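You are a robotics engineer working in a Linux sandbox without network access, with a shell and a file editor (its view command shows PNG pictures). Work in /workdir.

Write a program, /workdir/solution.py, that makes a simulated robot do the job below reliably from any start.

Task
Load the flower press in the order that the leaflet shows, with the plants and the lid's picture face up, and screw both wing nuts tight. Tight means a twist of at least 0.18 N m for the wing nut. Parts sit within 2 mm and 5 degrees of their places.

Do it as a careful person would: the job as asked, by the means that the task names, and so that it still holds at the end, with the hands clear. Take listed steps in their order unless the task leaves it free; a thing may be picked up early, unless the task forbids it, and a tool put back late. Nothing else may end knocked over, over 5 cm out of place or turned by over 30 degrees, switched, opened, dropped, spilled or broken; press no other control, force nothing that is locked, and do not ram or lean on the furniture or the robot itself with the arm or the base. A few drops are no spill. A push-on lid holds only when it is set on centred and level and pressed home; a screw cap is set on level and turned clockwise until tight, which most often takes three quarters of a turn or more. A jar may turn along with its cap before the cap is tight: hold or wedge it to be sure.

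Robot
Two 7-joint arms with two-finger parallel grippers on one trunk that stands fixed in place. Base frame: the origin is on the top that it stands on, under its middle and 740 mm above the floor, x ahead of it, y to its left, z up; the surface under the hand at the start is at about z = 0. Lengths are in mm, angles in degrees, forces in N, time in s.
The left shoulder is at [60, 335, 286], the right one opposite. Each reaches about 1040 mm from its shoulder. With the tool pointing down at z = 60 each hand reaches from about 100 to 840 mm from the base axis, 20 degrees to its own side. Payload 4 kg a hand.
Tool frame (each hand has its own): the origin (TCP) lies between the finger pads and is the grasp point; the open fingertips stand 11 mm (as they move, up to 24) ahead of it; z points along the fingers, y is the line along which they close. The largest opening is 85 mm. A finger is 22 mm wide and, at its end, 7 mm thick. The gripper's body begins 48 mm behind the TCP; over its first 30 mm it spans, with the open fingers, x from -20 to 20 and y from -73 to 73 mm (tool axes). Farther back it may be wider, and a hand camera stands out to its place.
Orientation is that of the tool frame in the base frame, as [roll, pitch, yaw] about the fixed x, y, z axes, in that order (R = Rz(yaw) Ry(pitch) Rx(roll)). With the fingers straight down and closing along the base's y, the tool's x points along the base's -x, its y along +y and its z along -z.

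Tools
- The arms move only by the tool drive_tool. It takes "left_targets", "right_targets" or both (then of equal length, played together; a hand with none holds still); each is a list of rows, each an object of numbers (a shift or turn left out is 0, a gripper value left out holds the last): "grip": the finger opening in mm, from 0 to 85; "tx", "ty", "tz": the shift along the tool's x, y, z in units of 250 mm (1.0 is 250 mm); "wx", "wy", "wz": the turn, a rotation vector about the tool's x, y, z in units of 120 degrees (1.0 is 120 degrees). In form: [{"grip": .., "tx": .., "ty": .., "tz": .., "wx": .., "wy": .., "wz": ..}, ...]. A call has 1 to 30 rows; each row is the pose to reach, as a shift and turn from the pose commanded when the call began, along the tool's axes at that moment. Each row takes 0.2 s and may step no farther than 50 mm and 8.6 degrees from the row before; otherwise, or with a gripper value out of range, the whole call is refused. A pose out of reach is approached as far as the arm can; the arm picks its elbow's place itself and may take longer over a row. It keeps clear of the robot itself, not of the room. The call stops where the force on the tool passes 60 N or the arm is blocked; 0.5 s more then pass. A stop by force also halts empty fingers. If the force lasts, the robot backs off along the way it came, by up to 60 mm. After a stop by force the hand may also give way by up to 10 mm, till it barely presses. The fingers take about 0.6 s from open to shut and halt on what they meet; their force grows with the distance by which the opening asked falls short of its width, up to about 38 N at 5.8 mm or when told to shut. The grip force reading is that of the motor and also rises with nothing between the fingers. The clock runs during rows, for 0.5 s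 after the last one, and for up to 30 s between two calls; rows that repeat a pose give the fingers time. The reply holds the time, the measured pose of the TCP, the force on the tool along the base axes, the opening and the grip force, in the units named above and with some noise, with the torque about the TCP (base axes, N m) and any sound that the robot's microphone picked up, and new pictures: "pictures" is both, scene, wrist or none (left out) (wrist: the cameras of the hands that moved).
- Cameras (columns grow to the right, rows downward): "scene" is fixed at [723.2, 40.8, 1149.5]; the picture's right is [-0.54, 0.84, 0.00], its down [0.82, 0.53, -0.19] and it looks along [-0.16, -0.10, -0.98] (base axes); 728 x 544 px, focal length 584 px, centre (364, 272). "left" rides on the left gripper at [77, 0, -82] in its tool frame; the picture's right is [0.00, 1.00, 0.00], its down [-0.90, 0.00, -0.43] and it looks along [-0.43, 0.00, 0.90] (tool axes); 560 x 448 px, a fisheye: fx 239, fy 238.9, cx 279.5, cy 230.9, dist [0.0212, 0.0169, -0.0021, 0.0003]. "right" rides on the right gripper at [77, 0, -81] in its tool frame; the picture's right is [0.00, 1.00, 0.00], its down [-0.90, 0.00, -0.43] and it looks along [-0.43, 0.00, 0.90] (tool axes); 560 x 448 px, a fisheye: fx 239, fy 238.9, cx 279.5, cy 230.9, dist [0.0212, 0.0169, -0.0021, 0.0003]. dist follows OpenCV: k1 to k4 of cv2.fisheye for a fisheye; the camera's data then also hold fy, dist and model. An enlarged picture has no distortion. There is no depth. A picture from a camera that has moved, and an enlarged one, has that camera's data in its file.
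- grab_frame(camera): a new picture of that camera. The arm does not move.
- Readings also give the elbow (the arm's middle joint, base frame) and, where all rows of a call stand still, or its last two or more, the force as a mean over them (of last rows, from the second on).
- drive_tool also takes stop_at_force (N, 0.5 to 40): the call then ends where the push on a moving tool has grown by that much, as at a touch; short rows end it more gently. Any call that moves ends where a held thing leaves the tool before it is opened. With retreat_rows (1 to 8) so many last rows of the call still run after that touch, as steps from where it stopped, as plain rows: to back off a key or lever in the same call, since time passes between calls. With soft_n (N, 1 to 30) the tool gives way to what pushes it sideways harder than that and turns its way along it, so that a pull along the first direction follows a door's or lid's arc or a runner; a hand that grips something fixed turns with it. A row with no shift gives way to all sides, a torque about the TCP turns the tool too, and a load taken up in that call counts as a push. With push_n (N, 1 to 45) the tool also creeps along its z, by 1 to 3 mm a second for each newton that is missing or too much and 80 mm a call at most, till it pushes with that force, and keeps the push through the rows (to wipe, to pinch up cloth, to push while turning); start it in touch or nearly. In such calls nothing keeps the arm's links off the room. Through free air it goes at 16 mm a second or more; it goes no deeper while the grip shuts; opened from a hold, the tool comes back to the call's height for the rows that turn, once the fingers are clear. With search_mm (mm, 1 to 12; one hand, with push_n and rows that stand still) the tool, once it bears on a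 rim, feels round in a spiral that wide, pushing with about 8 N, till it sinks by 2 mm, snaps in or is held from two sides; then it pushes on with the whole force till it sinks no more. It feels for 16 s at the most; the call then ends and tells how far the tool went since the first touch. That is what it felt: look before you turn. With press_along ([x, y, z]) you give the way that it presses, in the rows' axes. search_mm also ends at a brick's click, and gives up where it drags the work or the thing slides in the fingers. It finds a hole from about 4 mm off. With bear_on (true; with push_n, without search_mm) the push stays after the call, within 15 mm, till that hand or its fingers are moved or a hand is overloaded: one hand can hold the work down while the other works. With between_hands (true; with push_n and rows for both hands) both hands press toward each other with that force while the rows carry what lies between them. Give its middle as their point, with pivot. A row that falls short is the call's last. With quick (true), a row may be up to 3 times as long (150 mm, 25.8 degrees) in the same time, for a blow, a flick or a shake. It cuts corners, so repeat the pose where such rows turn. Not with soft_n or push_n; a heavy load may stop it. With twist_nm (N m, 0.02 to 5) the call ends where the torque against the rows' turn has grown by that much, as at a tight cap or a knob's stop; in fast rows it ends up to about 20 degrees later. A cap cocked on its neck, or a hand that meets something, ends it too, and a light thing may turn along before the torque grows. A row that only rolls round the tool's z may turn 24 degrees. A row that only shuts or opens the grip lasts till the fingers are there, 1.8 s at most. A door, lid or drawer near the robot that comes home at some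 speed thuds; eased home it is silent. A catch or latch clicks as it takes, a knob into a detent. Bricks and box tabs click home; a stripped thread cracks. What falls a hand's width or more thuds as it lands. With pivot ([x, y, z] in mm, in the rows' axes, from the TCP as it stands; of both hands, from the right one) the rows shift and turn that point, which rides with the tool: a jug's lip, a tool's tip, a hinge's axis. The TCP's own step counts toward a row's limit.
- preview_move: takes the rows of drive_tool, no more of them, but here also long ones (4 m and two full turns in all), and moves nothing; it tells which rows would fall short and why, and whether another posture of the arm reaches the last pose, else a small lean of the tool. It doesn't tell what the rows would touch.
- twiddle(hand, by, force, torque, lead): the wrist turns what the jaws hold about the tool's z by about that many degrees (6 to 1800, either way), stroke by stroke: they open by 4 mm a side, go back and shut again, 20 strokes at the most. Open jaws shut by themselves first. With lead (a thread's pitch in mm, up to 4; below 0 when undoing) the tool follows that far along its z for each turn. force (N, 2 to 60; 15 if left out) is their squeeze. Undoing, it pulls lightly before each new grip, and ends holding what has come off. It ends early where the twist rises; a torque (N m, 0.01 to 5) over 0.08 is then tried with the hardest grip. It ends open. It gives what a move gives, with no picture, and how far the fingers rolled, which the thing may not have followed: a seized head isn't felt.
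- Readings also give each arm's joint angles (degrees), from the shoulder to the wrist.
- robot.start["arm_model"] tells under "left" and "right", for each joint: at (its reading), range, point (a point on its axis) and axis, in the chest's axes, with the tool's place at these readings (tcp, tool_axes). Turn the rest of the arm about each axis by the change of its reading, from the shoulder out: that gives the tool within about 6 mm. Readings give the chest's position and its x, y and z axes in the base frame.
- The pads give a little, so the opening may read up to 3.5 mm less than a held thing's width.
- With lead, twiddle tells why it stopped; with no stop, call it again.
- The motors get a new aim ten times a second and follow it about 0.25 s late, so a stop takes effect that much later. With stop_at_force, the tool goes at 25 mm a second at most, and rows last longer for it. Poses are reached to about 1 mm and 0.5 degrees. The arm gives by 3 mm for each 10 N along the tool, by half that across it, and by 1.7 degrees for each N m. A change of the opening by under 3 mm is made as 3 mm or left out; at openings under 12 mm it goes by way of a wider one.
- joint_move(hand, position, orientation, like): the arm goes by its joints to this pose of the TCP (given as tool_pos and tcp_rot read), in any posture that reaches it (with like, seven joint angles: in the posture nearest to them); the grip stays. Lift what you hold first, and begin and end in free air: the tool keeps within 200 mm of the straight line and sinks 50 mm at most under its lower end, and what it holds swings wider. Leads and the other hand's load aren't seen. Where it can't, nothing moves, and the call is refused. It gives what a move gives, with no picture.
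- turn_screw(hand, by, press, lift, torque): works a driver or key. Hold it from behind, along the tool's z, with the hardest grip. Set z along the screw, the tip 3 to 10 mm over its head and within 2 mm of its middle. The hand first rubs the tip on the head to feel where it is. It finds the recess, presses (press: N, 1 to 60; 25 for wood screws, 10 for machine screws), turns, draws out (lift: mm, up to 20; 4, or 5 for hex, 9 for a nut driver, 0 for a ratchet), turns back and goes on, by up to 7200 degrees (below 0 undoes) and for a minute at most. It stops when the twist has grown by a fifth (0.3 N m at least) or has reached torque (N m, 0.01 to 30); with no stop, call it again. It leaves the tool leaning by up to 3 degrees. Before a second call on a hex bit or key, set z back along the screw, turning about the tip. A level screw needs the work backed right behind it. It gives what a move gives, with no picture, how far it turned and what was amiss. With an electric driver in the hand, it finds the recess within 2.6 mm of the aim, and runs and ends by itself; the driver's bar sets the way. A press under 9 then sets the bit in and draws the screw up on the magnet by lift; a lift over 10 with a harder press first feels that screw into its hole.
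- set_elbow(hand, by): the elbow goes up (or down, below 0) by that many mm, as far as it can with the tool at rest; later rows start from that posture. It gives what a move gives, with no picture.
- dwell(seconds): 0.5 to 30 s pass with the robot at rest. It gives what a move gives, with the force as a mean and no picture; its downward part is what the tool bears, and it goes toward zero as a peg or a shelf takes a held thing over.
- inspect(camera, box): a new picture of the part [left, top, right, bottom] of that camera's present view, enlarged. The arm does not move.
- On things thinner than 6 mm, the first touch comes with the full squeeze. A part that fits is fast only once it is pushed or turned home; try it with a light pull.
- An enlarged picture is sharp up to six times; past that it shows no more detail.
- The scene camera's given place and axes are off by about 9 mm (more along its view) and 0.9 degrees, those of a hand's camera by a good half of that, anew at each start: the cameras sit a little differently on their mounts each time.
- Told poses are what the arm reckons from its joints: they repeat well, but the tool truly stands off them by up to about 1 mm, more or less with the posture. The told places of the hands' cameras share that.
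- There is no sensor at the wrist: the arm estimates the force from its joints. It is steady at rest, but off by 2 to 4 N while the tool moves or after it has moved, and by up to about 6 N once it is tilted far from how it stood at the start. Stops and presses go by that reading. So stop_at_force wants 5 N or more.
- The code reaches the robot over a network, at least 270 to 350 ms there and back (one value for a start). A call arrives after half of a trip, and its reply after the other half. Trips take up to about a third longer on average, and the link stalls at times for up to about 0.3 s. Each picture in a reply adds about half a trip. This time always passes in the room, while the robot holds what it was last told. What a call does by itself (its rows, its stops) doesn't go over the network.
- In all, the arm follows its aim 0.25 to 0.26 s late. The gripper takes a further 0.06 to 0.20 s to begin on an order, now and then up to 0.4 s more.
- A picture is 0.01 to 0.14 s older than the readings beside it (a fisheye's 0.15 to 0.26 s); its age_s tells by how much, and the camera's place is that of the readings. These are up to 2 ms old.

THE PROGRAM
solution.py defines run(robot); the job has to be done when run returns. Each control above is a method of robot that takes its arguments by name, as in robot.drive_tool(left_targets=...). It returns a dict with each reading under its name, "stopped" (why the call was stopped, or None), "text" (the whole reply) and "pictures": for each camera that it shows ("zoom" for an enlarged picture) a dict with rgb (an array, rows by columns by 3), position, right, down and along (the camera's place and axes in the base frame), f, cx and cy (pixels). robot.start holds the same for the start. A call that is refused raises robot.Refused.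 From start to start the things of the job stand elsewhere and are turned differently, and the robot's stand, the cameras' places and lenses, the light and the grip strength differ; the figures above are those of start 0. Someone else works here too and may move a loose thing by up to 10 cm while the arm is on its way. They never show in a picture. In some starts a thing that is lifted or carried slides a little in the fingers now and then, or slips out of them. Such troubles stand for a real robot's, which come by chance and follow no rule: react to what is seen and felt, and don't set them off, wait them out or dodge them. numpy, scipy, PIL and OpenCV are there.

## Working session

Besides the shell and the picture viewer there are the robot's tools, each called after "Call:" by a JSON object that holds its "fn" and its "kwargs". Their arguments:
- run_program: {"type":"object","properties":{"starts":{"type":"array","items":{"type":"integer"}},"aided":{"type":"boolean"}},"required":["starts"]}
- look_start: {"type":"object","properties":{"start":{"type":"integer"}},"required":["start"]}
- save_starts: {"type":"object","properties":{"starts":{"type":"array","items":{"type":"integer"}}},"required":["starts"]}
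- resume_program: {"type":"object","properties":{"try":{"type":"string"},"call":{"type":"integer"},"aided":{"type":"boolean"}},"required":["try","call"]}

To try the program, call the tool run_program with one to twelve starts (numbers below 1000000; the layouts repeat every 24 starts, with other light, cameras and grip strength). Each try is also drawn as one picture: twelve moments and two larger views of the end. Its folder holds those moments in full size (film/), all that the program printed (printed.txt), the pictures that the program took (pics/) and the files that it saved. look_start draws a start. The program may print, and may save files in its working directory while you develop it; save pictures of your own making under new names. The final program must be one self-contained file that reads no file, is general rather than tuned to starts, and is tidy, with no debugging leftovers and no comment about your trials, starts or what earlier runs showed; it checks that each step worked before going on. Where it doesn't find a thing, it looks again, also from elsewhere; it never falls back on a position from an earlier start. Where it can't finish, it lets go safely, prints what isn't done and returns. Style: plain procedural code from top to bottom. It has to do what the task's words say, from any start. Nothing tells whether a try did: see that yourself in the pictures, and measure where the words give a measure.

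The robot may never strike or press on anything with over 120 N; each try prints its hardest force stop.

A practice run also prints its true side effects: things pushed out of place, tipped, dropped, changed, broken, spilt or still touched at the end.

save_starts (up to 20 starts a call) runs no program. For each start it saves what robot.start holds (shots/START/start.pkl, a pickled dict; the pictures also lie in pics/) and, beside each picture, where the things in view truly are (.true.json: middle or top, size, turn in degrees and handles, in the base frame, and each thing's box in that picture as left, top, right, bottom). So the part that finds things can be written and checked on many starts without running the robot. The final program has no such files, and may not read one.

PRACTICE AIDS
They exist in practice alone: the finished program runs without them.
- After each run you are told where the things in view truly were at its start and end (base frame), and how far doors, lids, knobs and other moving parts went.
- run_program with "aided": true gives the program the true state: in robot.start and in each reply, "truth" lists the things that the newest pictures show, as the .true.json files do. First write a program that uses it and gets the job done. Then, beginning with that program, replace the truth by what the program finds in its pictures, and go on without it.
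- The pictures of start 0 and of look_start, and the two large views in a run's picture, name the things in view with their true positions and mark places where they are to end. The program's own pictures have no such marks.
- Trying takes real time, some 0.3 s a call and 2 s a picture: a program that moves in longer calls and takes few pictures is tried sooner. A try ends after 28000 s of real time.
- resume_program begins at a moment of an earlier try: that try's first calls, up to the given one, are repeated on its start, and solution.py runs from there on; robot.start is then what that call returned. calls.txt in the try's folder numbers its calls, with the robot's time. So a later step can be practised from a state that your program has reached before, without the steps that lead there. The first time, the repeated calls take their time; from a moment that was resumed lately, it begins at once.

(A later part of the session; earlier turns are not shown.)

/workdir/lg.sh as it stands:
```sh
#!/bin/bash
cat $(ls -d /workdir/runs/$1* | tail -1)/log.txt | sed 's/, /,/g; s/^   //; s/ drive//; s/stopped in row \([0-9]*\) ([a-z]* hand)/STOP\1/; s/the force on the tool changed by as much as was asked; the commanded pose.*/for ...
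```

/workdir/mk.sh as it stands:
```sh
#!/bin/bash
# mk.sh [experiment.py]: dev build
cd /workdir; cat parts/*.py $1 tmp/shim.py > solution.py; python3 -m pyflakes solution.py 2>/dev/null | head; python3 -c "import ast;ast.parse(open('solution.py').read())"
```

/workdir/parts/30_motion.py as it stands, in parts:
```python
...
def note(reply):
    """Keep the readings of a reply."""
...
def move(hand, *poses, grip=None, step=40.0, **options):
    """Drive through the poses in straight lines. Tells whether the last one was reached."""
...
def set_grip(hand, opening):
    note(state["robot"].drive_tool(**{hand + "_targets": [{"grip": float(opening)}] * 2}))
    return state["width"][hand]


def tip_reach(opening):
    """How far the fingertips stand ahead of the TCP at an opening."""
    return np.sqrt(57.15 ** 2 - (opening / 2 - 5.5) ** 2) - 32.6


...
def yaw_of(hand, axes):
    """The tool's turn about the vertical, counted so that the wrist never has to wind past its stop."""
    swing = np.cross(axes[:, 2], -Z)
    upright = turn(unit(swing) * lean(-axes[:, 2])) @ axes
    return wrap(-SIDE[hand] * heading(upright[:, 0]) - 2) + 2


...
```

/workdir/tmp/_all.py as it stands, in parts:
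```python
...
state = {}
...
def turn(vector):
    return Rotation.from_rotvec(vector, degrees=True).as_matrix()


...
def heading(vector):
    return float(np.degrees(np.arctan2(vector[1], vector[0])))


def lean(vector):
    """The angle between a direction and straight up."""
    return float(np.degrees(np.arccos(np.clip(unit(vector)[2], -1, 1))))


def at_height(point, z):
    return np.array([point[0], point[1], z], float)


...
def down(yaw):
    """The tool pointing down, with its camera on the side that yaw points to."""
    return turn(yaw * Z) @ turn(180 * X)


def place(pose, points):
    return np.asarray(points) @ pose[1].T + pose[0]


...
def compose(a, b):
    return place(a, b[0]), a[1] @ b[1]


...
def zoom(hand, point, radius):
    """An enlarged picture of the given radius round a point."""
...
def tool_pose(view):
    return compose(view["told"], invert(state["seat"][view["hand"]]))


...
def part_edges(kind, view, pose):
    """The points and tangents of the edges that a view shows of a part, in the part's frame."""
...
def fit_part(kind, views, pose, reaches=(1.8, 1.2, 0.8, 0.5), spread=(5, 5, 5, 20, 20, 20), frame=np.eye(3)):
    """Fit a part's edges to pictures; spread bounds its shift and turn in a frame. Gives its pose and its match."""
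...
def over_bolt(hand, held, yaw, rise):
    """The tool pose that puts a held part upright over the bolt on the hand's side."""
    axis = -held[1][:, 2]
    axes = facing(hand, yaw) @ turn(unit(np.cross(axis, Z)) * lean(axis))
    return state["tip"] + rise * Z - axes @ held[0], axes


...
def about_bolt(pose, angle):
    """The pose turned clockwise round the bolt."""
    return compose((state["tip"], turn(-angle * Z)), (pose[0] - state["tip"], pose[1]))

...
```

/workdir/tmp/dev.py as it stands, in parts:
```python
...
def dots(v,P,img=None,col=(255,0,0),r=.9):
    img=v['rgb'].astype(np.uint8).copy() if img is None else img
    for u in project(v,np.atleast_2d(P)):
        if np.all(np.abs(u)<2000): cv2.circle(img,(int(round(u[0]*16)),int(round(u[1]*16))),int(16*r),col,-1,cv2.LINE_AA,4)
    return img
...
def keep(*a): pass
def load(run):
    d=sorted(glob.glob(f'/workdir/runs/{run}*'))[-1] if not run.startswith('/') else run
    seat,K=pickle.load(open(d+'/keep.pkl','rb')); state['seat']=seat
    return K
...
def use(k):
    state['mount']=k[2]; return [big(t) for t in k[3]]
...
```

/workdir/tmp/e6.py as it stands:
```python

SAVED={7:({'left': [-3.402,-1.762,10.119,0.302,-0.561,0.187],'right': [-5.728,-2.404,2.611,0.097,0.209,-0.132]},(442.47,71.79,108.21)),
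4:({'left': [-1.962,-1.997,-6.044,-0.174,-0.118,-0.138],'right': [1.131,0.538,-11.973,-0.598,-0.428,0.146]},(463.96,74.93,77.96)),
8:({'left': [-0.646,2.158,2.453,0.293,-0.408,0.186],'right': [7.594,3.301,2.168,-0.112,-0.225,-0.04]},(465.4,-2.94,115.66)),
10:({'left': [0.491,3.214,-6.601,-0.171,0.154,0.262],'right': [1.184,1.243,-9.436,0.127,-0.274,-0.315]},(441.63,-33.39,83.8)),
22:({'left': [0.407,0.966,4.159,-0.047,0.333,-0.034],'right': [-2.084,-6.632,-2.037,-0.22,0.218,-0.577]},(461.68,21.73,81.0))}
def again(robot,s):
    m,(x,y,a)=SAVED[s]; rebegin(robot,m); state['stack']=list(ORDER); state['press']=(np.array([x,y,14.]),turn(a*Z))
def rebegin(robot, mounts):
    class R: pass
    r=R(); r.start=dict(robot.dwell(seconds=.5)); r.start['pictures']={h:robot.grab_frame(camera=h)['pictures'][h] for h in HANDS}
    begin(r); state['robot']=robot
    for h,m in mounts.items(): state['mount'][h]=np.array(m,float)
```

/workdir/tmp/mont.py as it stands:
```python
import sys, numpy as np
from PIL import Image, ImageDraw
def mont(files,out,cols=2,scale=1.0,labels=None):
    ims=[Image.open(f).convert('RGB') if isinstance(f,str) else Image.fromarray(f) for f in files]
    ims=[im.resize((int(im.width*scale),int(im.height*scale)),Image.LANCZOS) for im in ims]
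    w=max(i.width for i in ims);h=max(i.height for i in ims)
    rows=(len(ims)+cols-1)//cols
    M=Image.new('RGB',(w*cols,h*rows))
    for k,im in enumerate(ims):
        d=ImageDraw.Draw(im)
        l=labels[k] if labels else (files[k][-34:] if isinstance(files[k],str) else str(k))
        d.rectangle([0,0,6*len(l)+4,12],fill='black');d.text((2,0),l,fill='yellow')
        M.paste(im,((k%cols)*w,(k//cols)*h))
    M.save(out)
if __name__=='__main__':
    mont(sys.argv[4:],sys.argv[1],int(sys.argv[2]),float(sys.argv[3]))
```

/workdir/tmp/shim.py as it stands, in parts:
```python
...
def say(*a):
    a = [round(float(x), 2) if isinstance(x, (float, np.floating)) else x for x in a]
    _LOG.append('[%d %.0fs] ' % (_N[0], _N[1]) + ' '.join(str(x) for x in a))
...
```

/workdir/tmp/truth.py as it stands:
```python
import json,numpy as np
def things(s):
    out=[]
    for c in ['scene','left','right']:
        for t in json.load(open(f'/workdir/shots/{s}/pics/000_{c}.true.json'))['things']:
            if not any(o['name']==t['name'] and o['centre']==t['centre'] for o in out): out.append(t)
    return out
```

```bash
cd /workdir && tail -2 runs/018_start7/calls.txt; cat > tmp/e8.py <<'E'
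def run(robot):
    again(robot,7); state['fitted']['washer']=[1,-1]; state['holding']='right'
    h='left'; state['tip']=np.array([416.6,148.4,60.]); state['press']=(np.array([441.84,71.66,14.]),turn(108.17*Z))
    held=(np.array([-0.3,0.16,27.3]),turn(180*X)); rise=-5.5
    for k in range(9):
        set_grip(h,46); state['aim'][h]=state['pose'][h]
        yaw=yaw_of(h,state['aim'][h][1]); g=(state['tip']+rise*Z,compose(state['pose'][h],held)[1])
        v=[zoom(h,state['tip']+3*Z,26)]
        move(h,over_bolt(h,held,yaw-90,rise),over_bolt(h,held,yaw-180,rise))
        v.append(zoom(h,state['tip']+3*Z,26))
        p,m=fit_part('nut',v,g,spread=(2,2,3,1,1,15)); keep('on',v,p,'nut'); say('nut',p[0]-state['tip'],heading(p[1][:,0]),m)
        rise=p[0][2]-60
        set_grip(h,0)
        for j in range(2):
            a=state['aim'][h]
            ok=move(h,*[about_bolt(a,x) for x in np.arange(5,90.1,5)],twist_nm=0.45)
            if not ok: break
        if not ok:
            note(robot.dwell(seconds=1)); set_grip(h,46); note(robot.dwell(seconds=1))
            v=[zoom(h,state['tip']+3*Z,26)]; p,m=fit_part('nut',v,compose(state['pose'][h],held),spread=(2,2,3,1,1,15)); keep('on',v,p,'nut'); say('nut',p[0]-state['tip'],heading(p[1][:,0]),m)
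            break
E
./mk.sh "tmp/e6.py tmp/e8.py"
```

```text
554 888.1 s dwell
555 888.5 s inspect
```

Call:
{"fn": "resume_program", "kwargs": {"try": "018_start7", "call": 554}}

```text
start 7: the program ran to its end; ended at 1018 s after 55 calls; force stops 0; side effects: press layer7 is still touched; picture: runs/019_start7/film.png
truly, at the start (base frame, mm): flower press base middle [442.0, 71.0, 30.0], turned 108.0 degrees; corrugated card middle [422.0, -234.0, 20.0], turned 88.0 degrees; daisy sheet middle [586.0, -240.0, 20.0], turned 88.0 degrees; blotter middle [340.0, -232.0, 20.0], turned 88.0 degrees; corrugated card middle [578.0, 313.0, 20.0], turned 90.0 degrees; fern sheet middle [414.0, 313.0, 20.0], turned 90.0 degrees; blotter middle [496.0, 313.0, 20.0], turned 90.0 degrees; corrugated card middle [504.0, -237.0, 20.0], turned 88.0 degrees; press lid middle [253.0, 366.0, 17.0], turned -19.0 degrees; brass washer middle [544.0, -372.0, 20.0], turned 88.0 degrees; brass washer middle [540.0, 446.0, 20.0], turned 90.0 degrees; wing nut middle [469.0, -369.0, 19.0], turned 178.0 degrees; wing nut middle [387.0, 458.0, 15.0], turned -147.0 degrees; fern sheet board middle [455.0, 340.0, 11.0], turned 90.0 degrees; flower press leaflet middle [170.0, 32.0, 133.0], turned 90.0 degrees; daisy sheet board middle [462.0, -263.0, 11.0], turned 88.0 degrees
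truly, at the end (base frame, mm): flower press base middle [442.0, 70.0, 30.0], turned 107.0 degrees; corrugated card middle [442.0, 70.0, 26.0], turned 107.0 degrees; daisy sheet middle [442.0, 70.0, 19.0], turned 107.0 degrees; blotter middle [441.0, 70.0, 22.0], turned 107.0 degrees; corrugated card middle [442.0, 70.0, 35.0], turned 108.0 degrees; fern sheet middle [441.0, 70.0, 29.0], turned 107.0 degrees; blotter middle [441.0, 70.0, 32.0], turned 107.0 degrees; corrugated card middle [442.0, 70.0, 16.0], turned 107.0 degrees; press lid middle [442.0, 71.0, 43.0], turned -72.0 degrees; brass washer middle [466.0, -8.0, 51.0], turned 89.0 degrees; brass washer middle [417.0, 149.0, 50.0], turned 85.0 degrees; wing nut middle [469.0, -369.0, 19.0], turned 178.0 degrees; wing nut middle [418.0, 149.0, 61.0], turned 77.0 degrees; fern sheet board middle [455.0, 340.0, 11.0], turned 90.0 degrees; daisy sheet board middle [462.0, -263.0, 11.0], turned 88.0 degrees; flower press leaflet middle [170.0, 32.0, 133.0], turned 90.0 degrees
```

```bash
cd /workdir && ./lg.sh 019_start7 300 | sed -E "s/ J\[[-0-9,]*,([-0-9]+)\]/ J\1/; s/\{'twist_nm': 0.45\}//" | cut -c1-150
```

```text
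#1 dwell l [416.9,148.5,81.9] [-179.9,-0.1,-141.5] F[-2.1,-0.5,0.5] M[0.16,-0.42,0.01] w45.5/0.0 J77 {'seconds': 0.5} 
#1 dwell r [467.3,-7.1,59.5] [180.0,-33.0,108.3] F[-0.7,-1.1,0.9] M[-0.31,-0.06,-0.03] w53.9/36.0 J100 {'seconds': 0.5} 
#4 l [416.9,148.5,81.9] [-179.9,-0.1,-141.5] F[-1.9,-0.4,0.5] M[0.15,-0.4,0.02] w45.5/0.1 J77  
#6 l [417.0,148.8,82.4] [179.9,0.0,-43.7] F[-3.1,-0.5,0.0] M[0.05,-0.39,0.04] w45.5/0.0 J2  
#7 l [417.0,148.2,81.9] [179.8,0.0,38.5] F[-2.6,-0.9,0.2] M[0.18,-0.38,0.08] w45.5/0.0 J-60  
[8 899s] nut [-0.7  -0.18 -5.25] -144.87 0.33
#9 l [417.0,148.6,81.7] [179.8,0.0,38.4] F[-2.7,-0.7,0.2] M[0.12,-0.46,0.09] w12.3/35.8 J-60  
#10 l [416.9,148.0,81.4] [179.8,-0.2,-51.6] F[-1.5,-1.4,1.7] M[0.04,-0.25,-0.03] w12.3/35.8 J8  
#11 l [416.9,148.3,80.9] [180.0,-0.1,-141.4] F[-1.8,-0.3,0.3] M[0.29,-0.14,0.04] w12.3/35.7 J77  
#12 l [416.5,148.3,81.9] [179.9,-0.1,-141.4] F[-1.2,-1.0,0.0] M[0.26,-0.2,0.05] w45.5/0.1 J77  
#14 l [417.3,148.2,81.8] [180.0,-0.3,-44.0] F[-2.6,-0.9,-0.3] M[0.14,-0.4,0.1] w45.5/0.2 J2  
#15 l [416.6,148.5,82.0] [179.9,-0.2,38.8] F[-2.1,0.1,1.7] M[0.03,-0.44,0.0] w45.5/0.0 J-61  
[16 919s] nut [ 0.65  0.85 -5.98] -145.18 0.34
#17 l [416.8,148.5,82.2] [179.8,-0.2,38.8] F[-2.3,-0.4,1.5] M[0.04,-0.49,0.05] w12.3/35.9 J-61  
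#18 l [417.1,148.6,81.9] [-180.0,-0.1,-51.4] F[-3.0,1.3,1.4] M[0.22,-0.38,0.08] w12.3/36.2 J7  
#19 l [416.5,148.0,81.6] [-179.8,0.1,-141.5] F[-1.1,-0.7,1.1] M[0.23,-0.16,0.06] w12.3/35.8 J77  
#20 l [416.7,148.0,82.5] [-179.8,0.1,-141.5] F[-1.9,-0.9,0.9] M[0.17,-0.3,0.06] w45.5/0.1 J77  
#22 l [417.5,148.5,80.6] [179.9,0.1,-43.8] F[-3.3,-0.4,1.7] M[0.14,-0.47,0.02] w45.5/0.0 J2  
#23 l [416.7,148.4,80.6] [-180.0,0.2,38.6] F[-2.1,-1.3,1.3] M[0.25,-0.37,0.06] w45.5/0.0 J-61  
[24 940s] nut [-1.07 -0.61 -6.45] -140.87 0.33
#25 l [417.0,148.7,81.1] [-180.0,0.2,38.5] F[-2.8,-1.4,1.5] M[0.25,-0.49,-0.03] w12.3/36.1 J-61  
#26 l [416.7,147.6,80.7] [-180.0,0.1,-51.6] F[-2.7,-0.9,0.0] M[0.19,-0.39,0.07] w12.3/36.3 J7  
#27 l [416.1,148.6,80.5] [180.0,0.1,-141.5] F[-3.4,1.6,2.4] M[0.2,-0.42,0.11] w12.3/36.0 J77  
#28 l [416.4,148.2,80.7] [179.9,0.1,-141.5] F[-2.4,-0.6,1.7] M[0.14,-0.37,0.04] w45.5/0.0 J77  
#30 l [417.7,148.2,81.4] [179.8,0.0,-43.8] F[-3.1,-1.6,0.2] M[0.34,-0.45,0.07] w45.5/0.0 J1  
#31 l [416.7,148.7,81.0] [179.9,0.1,38.4] F[-3.0,-0.6,0.7] M[0.14,-0.52,0.2] w45.5/0.0 J-61  
[32 960s] nut [-0.55  0.3  -9.1 ] -141.23 0.27
#33 l [416.7,148.7,81.0] [179.9,0.1,38.4] F[-2.8,-0.8,0.6] M[0.15,-0.51,0.2] w12.3/36.1 J-61  
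#34 l [416.8,149.0,80.7] [-179.9,0.1,-51.4] F[-2.8,3.0,1.2] M[0.17,-0.38,0.21] w12.3/35.4 J8  
#35 l [417.1,148.2,80.5] [180.0,0.1,-141.4] F[-1.5,1.9,1.4] M[0.24,-0.45,0.08] w12.3/35.6 J76  
#36 l [416.8,147.9,80.4] [180.0,0.1,-141.4] F[-2.4,-0.7,1.6] M[0.1,-0.39,0.06] w45.5/0.1 J76  
#38 l [416.8,148.4,78.9] [179.6,0.0,-43.6] F[-3.5,-0.1,0.8] M[0.17,-0.55,0.09] w45.5/0.1 J2  
#39 l [416.8,148.5,78.8] [180.0,0.2,38.8] F[-4.1,0.3,0.1] M[-0.04,-0.72,0.11] w45.5/0.1 J-60  
[40 981s] nut [-1.15 -0.65 -9.15] -141.5 0.25
#41 l [417.1,148.5,78.7] [-180.0,0.2,38.7] F[-3.3,-0.1,0.3] M[-0.04,-0.76,0.11] w12.3/35.7 J-60  
#42 l [417.1,148.1,78.4] [180.0,0.0,-51.2] F[-2.5,-0.5,1.1] M[0.11,-0.51,0.03] w12.3/35.6 J7  
#43 l [416.0,148.2,78.4] [180.0,0.1,-141.2] F[-0.4,0.4,0.4] M[0.16,-0.31,0.04] w12.3/35.7 J76  
#44 l [416.4,148.1,78.3] [180.0,0.1,-141.7] F[-1.5,0.0,1.2] M[0.17,-0.3,0.08] w45.5/0.1 J77  
#46 l [416.7,148.2,78.7] [179.6,0.0,-44.1] F[-1.7,0.5,0.2] M[0.11,-0.31,0.1] w45.5/0.1 J2  
#47 l [416.9,148.2,78.4] [-180.0,0.4,38.7] F[-3.9,-0.5,0.4] M[0.13,-0.64,0.09] w45.5/0.2 J-60  
[48 1001s] nut [ -0.39   0.28 -10.32] -141.05 0.23
#49 l [416.8,148.4,78.3] [179.9,0.4,38.6] F[-4.0,-0.2,0.1] M[0.16,-0.62,0.13] w12.3/36.0 J-60  
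#50 l [417.2,148.9,78.4] [179.9,0.2,-51.6] F[-2.3,2.2,1.3] M[0.23,-0.35,0.1] w12.3/35.7 J8  
#51 l [417.4,149.0,78.2] [-179.9,0.0,-126.4] F[-0.9,0.9,1.2] M[0.15,-0.3,0.24] w13.2/35.6 J64  STOP17: the torque grew by the amount asked; the comman
#52 dwell l [417.4,149.0,78.2] [-179.9,0.0,-126.3] F[-0.4,-0.2,1.1] M[0.14,-0.29,0.25] w13.2/35.6 J64 {'seconds': 1} 
#52 dwell r [466.3,-7.3,59.4] [-180.0,-32.9,107.9] F[-2.9,-3.6,-0.1] M[-0.06,-0.06,-0.37] w53.9/36.2 J100 {'seconds': 1} 
#53 l [417.6,148.8,78.9] [-179.9,0.0,-126.7] F[-1.5,-0.2,0.9] M[0.04,-0.3,-0.06] w46.0/0.1 J64  
#54 dwell l [417.6,148.8,78.9] [-179.9,0.0,-126.7] F[-1.5,-0.1,0.9] M[0.04,-0.29,-0.06] w46.0/0.1 J64 {'seconds': 1} 
#54 dwell r [466.4,-7.2,59.4] [-179.9,-32.9,107.8] F[-1.6,-2.6,-0.4] M[-0.23,0.05,-0.29] w53.9/35.1 J100 {'seconds': 1} 
[55 1018s] nut [  1.63   2.28 -10.14] -127.9 0.25
```

```bash
cd /workdir && cat > tmp/t4.py <<'E'
from dev import *
ims=[];lab=[]
for run in sys.argv[1].split(','):
    K=load(run)
    for i,k in enumerate(K):
        if k[0] not in sys.argv[2].split(','): continue
        vs,p,kind=use(k)
        for v in (vs if isinstance(vs,list) else [vs])[:int(sys.argv[5]) if len(sys.argv)>5 else 1]:
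            ims.append(dots(v,place(p,part_edges(kind,v,p)[0]))); lab.append(f'{run[:3]} {k[0]} #{k[1]}')
mont(ims,'tmp/m.png',int(sys.argv[3]),float(sys.argv[4]),lab)
E
python3 tmp/t4.py 018_start7,019_start7 on 6 0.42
```

```text
(no output)
```

View /workdir/tmp/m.png

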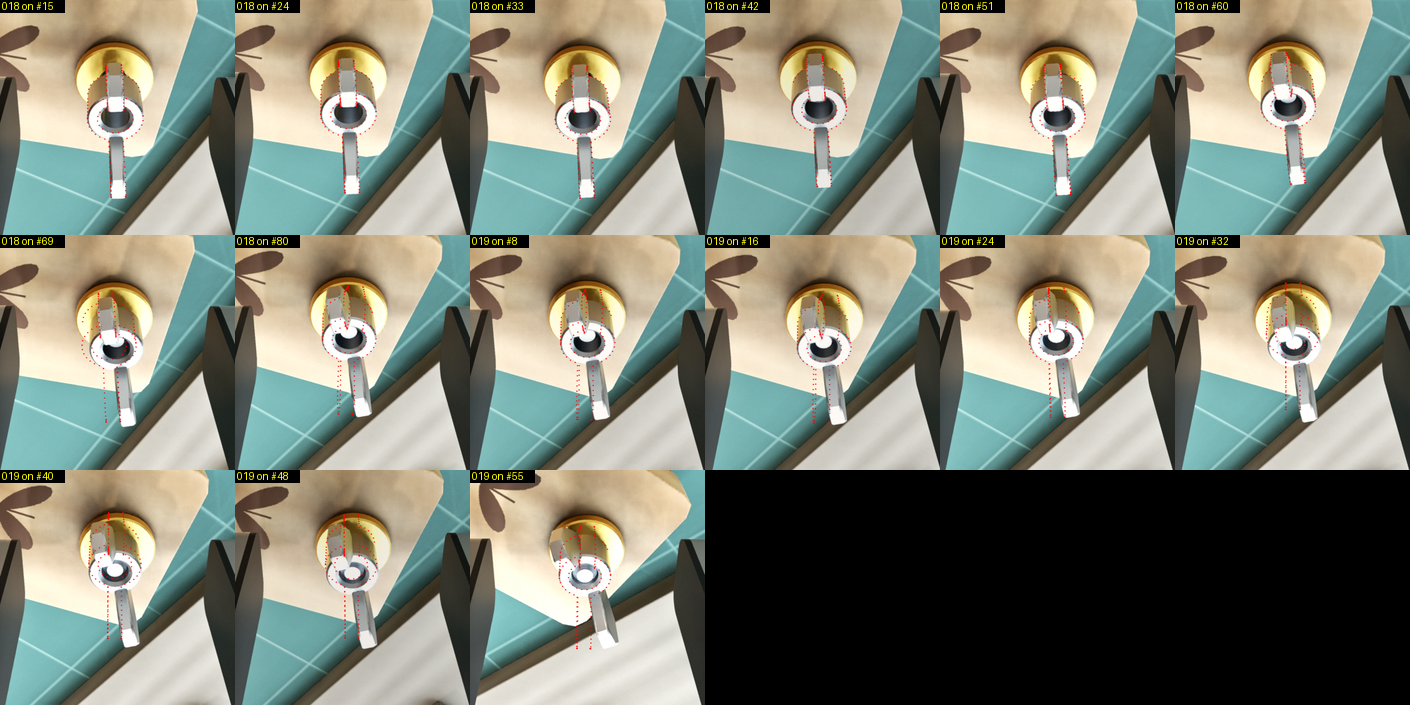

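```bash
cd /workdir && cat > tmp/t5.py <<'E'
from dev import *
ims=[];lab=[]
for run in ('018_start7','019_start7'):
    K=load(run)
    for i,k in enumerate(K):
        vs,p,kind=use(k); vs=vs if isinstance(vs,list) else [vs]
        w,mw=max([fit_part('washer',vs,(np.array([416.6+dx,148.3+dy,49.4]),np.eye(3)),spread=(2,2,.05,.1,.1,1)) for dx in(-1,0,1) for dy in (-1,0,1)],key=lambda f:f[1])
        fits=[fit_part('nut',vs,(at_height(w[0],z),turn((heading(p[1][:,0])+a)*Z)),spread=(.1,.1,2,.3,.3,8)) for z in (52,54.5,57) for a in (0,8,16,24)]
        q,m=max(fits,key=lambda f:f[1])
        s=''
        if len(vs)>1:
            q2,m2=fit_part('nut',vs,q,spread=(2,2,2,2,2,8)); s=(q2[0],round(lean(q2[1][:,2]),1),round(m2,2))
        say(run[:3],k[1],w[0][:2],mw,q[0][2],heading(q[1][:,0])-heading(tool_pose(vs[0])[1][:,0]),m,s)
E
python3 tmp/t5.py
```

```text
018 15 [416.76 149.6 ] 0.52 57.75 2.22 0.59 
018 24 [417.14 149.08] 0.49 56.19 2.71 0.61 
018 33 [417.45 149.35] 0.51 57.33 3.54 0.56 
018 42 [416.92 148.8 ] 0.45 55.3 4.38 0.58 
018 51 [417.46 150.6 ] 0.51 56.04 5.03 0.58 
018 60 [416.83 148.99] 0.46 54.06 8.52 0.58 
018 69 [416.73 149.54] 0.51 56.61 10.48 0.58 
018 80 [416.81 148.98] 0.47 52.87 13.05 0.61 
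019 8 [415.91 148.34] 0.46 54.76 12.91 0.6 (array([415.86, 148.17,  54.79]), 0.2, 0.6)
019 16 [416.34 148.98] 0.49 54.74 13.23 0.54 (array([417.27, 149.26,  54.32]), 0.6, 0.6)
019 24 [416.5  148.28] 0.47 52.7 13.81 0.5 (array([415.88, 148.51,  52.81]), 0.7, 0.51)
019 32 [416.54 148.65] 0.47 54.38 14.16 0.46 (array([417.23, 149.6 ,  53.41]), 0.0, 0.53)
019 40 [416.06 149.03] 0.48 52.7 14.95 0.58 (array([416.27, 148.22,  52.7 ]), 0.1, 0.58)
019 48 [416.14 148.89] 0.45 52.21 15.13 0.57 (array([416.77, 149.17,  52.29]), 0.2, 0.57)
019 55 [416.73 148.67] 0.42 53.09 23.67 0.54 
```

```bash
cd /workdir && tail -1 runs/019_start7/calls.txt; cat > tmp/e8.py <<'E'
def run(robot):
    again(robot,7); state['fitted']['washer']=[1,-1]; state['holding']='right'
    h='left'; state['tip']=np.array([417.3,148.9,60.])
    z=51.8+10.5+tip_reach(3.3)
    move(h,(at_height(state['tip'],z),down(-30)),(at_height(state['tip'],z),down(77)))
    say(robot.start.get('truth'))
    note(robot.dwell(seconds=1)); set_grip(h,0)
    for j in range(16):
        a=state['aim'][h]
        ok=move(h,*[about_bolt(a,x) for x in (2,4)])
    note(robot.dwell(seconds=1)); set_grip(h,46); note(robot.dwell(seconds=1))
    v=[zoom(h,state['tip']+3*Z,26)]; keep('v',v); say([t for t in (state['truth']['things'] if isinstance(state['truth'],dict) else state['truth']) if 'nut' in t['name']])
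E
./mk.sh "tmp/e6.py tmp/e8.py"
```

```text
609 1018.0 s inspect
```

Call:
{"fn": "resume_program", "kwargs": {"try": "019_start7", "call": 608, "aided": true}}

```text
start 7: the program ran to its end; ended at 1062 s after 28 calls; force stops 0; side effects: press layer3 is still touched; press layer7 is still touched; press nut1 is still touched; picture: runs/020_start7/film.png
truly, at the start (base frame, mm): flower press base middle [442.0, 71.0, 30.0], turned 108.0 degrees; corrugated card middle [422.0, -234.0, 20.0], turned 88.0 degrees; daisy sheet middle [586.0, -240.0, 20.0], turned 88.0 degrees; blotter middle [340.0, -232.0, 20.0], turned 88.0 degrees; corrugated card middle [578.0, 313.0, 20.0], turned 90.0 degrees; fern sheet middle [414.0, 313.0, 20.0], turned 90.0 degrees; blotter middle [496.0, 313.0, 20.0], turned 90.0 degrees; corrugated card middle [504.0, -237.0, 20.0], turned 88.0 degrees; press lid middle [253.0, 366.0, 17.0], turned -19.0 degrees; brass washer middle [544.0, -372.0, 20.0], turned 88.0 degrees; brass washer middle [540.0, 446.0, 20.0], turned 90.0 degrees; wing nut middle [469.0, -369.0, 19.0], turned 178.0 degrees; wing nut middle [387.0, 458.0, 15.0], turned -147.0 degrees; fern sheet board middle [455.0, 340.0, 11.0], turned 90.0 degrees; flower press leaflet middle [170.0, 32.0, 133.0], turned 90.0 degrees; daisy sheet board middle [462.0, -263.0, 11.0], turned 88.0 degrees
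truly, at the end (base frame, mm): flower press base middle [443.0, 73.0, 30.0], turned 106.0 degrees; corrugated card middle [443.0, 73.0, 26.0], turned 106.0 degrees; daisy sheet middle [443.0, 72.0, 19.0], turned 106.0 degrees; blotter middle [443.0, 72.0, 22.0], turned 106.0 degrees; corrugated card middle [443.0, 73.0, 36.0], turned 107.0 degrees; fern sheet middle [442.0, 73.0, 29.0], turned 106.0 degrees; blotter middle [442.0, 73.0, 32.0], turned 106.0 degrees; corrugated card middle [443.0, 72.0, 16.0], turned 106.0 degrees; press lid middle [443.0, 73.0, 43.0], turned -73.0 degrees; brass washer middle [465.0, -5.0, 51.0], turned 88.0 degrees; brass washer middle [419.0, 152.0, 50.0], turned 84.0 degrees; wing nut middle [469.0, -369.0, 19.0], turned 178.0 degrees; wing nut middle [420.0, 152.0, 61.0], turned 76.0 degrees; fern sheet board middle [455.0, 340.0, 11.0], turned 90.0 degrees; daisy sheet board middle [462.0, -263.0, 11.0], turned 88.0 degrees; flower press leaflet middle [170.0, 32.0, 133.0], turned 90.0 degrees
```

```bash
cd /workdir && ./lg.sh 020_start7 500 | sed -E "s/ J\[[-0-9,]*,([-0-9]+)\]/ J\1/; s/\{'twist_nm': 0.45\}//" | cut -c1-350
```

```text
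#1 dwell l [417.4,148.8,79.1] [-179.9,0.0,-126.7] F[-1.6,-0.3,0.8] M[0.07,-0.31,-0.06] w46.0/0.0 J64 {'seconds': 0.5} 
#1 dwell r [466.4,-7.2,59.3] [-179.9,-32.9,107.9] F[-1.4,-3.1,-0.7] M[-0.05,0.12,-0.3] w53.9/35.2 J100 {'seconds': 0.5} 
#4 l [417.9,148.7,86.7] [179.8,0.1,-29.9] F[-2.7,-0.2,-0.1] M[0.14,-0.45,0.04] w46.0/0.0 J-9  
#5 l [417.9,149.2,86.6] [-179.9,0.0,69.6] F[-1.6,-0.6,0.8] M[0.18,-0.3,0.01] w46.0/0.1 J-85  
#6 l [417.2,149.0,86.4] [-179.9,0.0,77.2] F[-1.1,-2.4,1.1] M[0.42,-0.33,0.07] w46.0/0.0 J-91  
[6 1028s] [{'name': 'flower press base','centre': [442.0,70.0,30.0],'size': [204.0,62.0,60.0],'yaw': 107.0,'tilt': 0,'foot_top_z': [0.0,60.0]},{'name': 'corrugated card','centre': [442.0,70.0,26.0],'size': [196.0,54.0,4.0],'yaw': 107.0,'tilt': 0,'foot_top_z': [23.0,28.0]},{'name': 'daisy sheet','centre': [442.0,70.0,19.0],'size': [196.0,54.0,3.0],'
#7 dwell l [417.3,149.0,86.5] [-179.9,0.0,77.2] F[-0.9,-2.5,1.0] M[0.44,-0.31,0.07] w46.0/0.0 J-91 {'seconds': 1} 
#7 dwell r [466.5,-7.4,59.4] [-179.9,-33.0,107.9] F[-0.5,-4.7,0.2] M[-0.02,0.22,-0.25] w53.9/35.7 J100 {'seconds': 1} 
#8 l [417.5,149.0,86.4] [180.0,0.0,77.5] F[-0.4,-1.9,1.4] M[0.44,-0.33,0.41] w3.5/31.7 J-91  
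#9 l [418.5,149.4,86.2] [179.9,0.1,74.5] F[1.6,-1.1,0.5] M[0.33,-0.34,0.62] w4.4/32.4 J-89  
#10 l [418.3,149.3,86.3] [179.7,0.1,70.5] F[1.8,0.0,1.3] M[0.16,-0.25,0.81] w5.9/34.1 J-86  
#11 l [418.4,149.4,86.3] [179.7,0.1,66.8] F[1.9,0.5,1.9] M[0.01,-0.35,0.93] w7.3/36.1 J-83  
#12 l [418.6,149.4,86.4] [179.9,0.0,62.9] F[1.8,1.2,2.5] M[-0.07,-0.47,0.91] w8.8/35.9 J-80  
#13 l [418.7,149.4,86.3] [179.9,0.1,59.0] F[1.3,1.5,4.9] M[-0.13,-0.38,0.89] w10.3/35.8 J-77  
#14 l [418.9,149.4,86.4] [179.8,0.1,55.2] F[2.5,1.4,1.7] M[-0.07,-0.35,1.12] w12.1/36.3 J-74  
#15 l [418.9,149.6,86.7] [179.7,-0.1,51.2] F[2.7,2.5,2.9] M[0.05,-0.37,1.16] w13.6/35.9 J-71  
#16 l [418.7,149.3,86.6] [179.6,-0.1,47.7] F[2.1,1.8,2.2] M[0.05,-0.38,1.25] w15.6/35.6 J-68  
#17 l [418.9,149.3,86.6] [179.9,0.0,43.8] F[3.4,1.5,0.9] M[0.07,-0.34,1.37] w17.2/35.8 J-65  
#18 l [420.2,149.7,86.5] [179.8,0.0,39.9] F[2.6,0.8,0.3] M[-0.07,-0.56,1.55] w19.1/35.8 J-62  
#19 l [420.3,149.8,86.5] [179.8,-0.3,36.5] F[3.9,1.8,0.2] M[-0.03,-0.46,1.85] w21.1/35.9 J-59  
#20 l [420.5,150.0,86.5] [179.7,-0.1,33.2] F[3.9,1.2,0.5] M[0.07,-0.57,1.9] w23.1/35.2 J-56  
#21 l [417.6,143.5,87.0] [179.6,-0.1,25.3] F[-1.2,-7.0,2.4] M[-0.11,-0.35,0.32] w9.7/35.4 J-51  
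#22 l [417.7,143.5,87.2] [179.6,0.2,21.2] F[-0.1,-6.4,1.8] M[0.01,-0.42,0.18] w9.9/36.4 J-49  
#23 l [417.8,143.5,87.4] [179.6,0.0,17.2] F[0.0,-6.6,1.9] M[-0.03,-0.36,0.25] w9.9/35.2 J-46  
#24 l [417.6,143.6,87.8] [179.6,-0.1,13.0] F[0.7,-6.6,3.2] M[0.0,-0.46,0.16] w9.9/35.7 J-42  
#25 dwell l [417.5,143.6,87.8] [179.6,-0.1,13.0] F[0.5,-6.4,2.8] M[-0.02,-0.49,0.14] w9.9/36.2 J-42 {'seconds': 1} 
#25 dwell r [465.6,-2.8,60.3] [179.9,-33.4,107.8] F[-2.9,5.9,1.4] M[-0.04,0.16,-0.42] w54.3/35.6 J100 {'seconds': 1} 
#26 l [417.1,139.2,87.7] [-180.0,-0.2,12.7] F[-2.7,-3.0,1.4] M[0.11,-0.57,-0.01] w47.3/0.1 J-43  
#27 dwell l [417.6,139.9,88.1] [-179.9,-0.3,12.8] F[-2.8,-2.2,2.2] M[0.11,-0.55,0.0] w47.3/0.0 J-44 {'seconds': 1} 
#27 dwell r [466.3,-5.2,59.4] [-179.9,-33.1,107.9] F[-2.6,1.5,0.1] M[-0.16,0.23,-0.43] w54.3/35.8 J100 {'seconds': 1} 
[28 1062s] [{'name': 'wing nut','centre': [469.0,-369.0,19.0],'size': [34.0,13.0,19.0],'yaw': 178.0,'tilt': 0,'foot_top_z': [9.0,28.0]},{'name': 'wing nut','centre': [420.0,152.0,61.0],'size': [34.0,13.0,19.0],'yaw': 76.0,'tilt': 0,'foot_top_z': [52.0,71.0]}]
```

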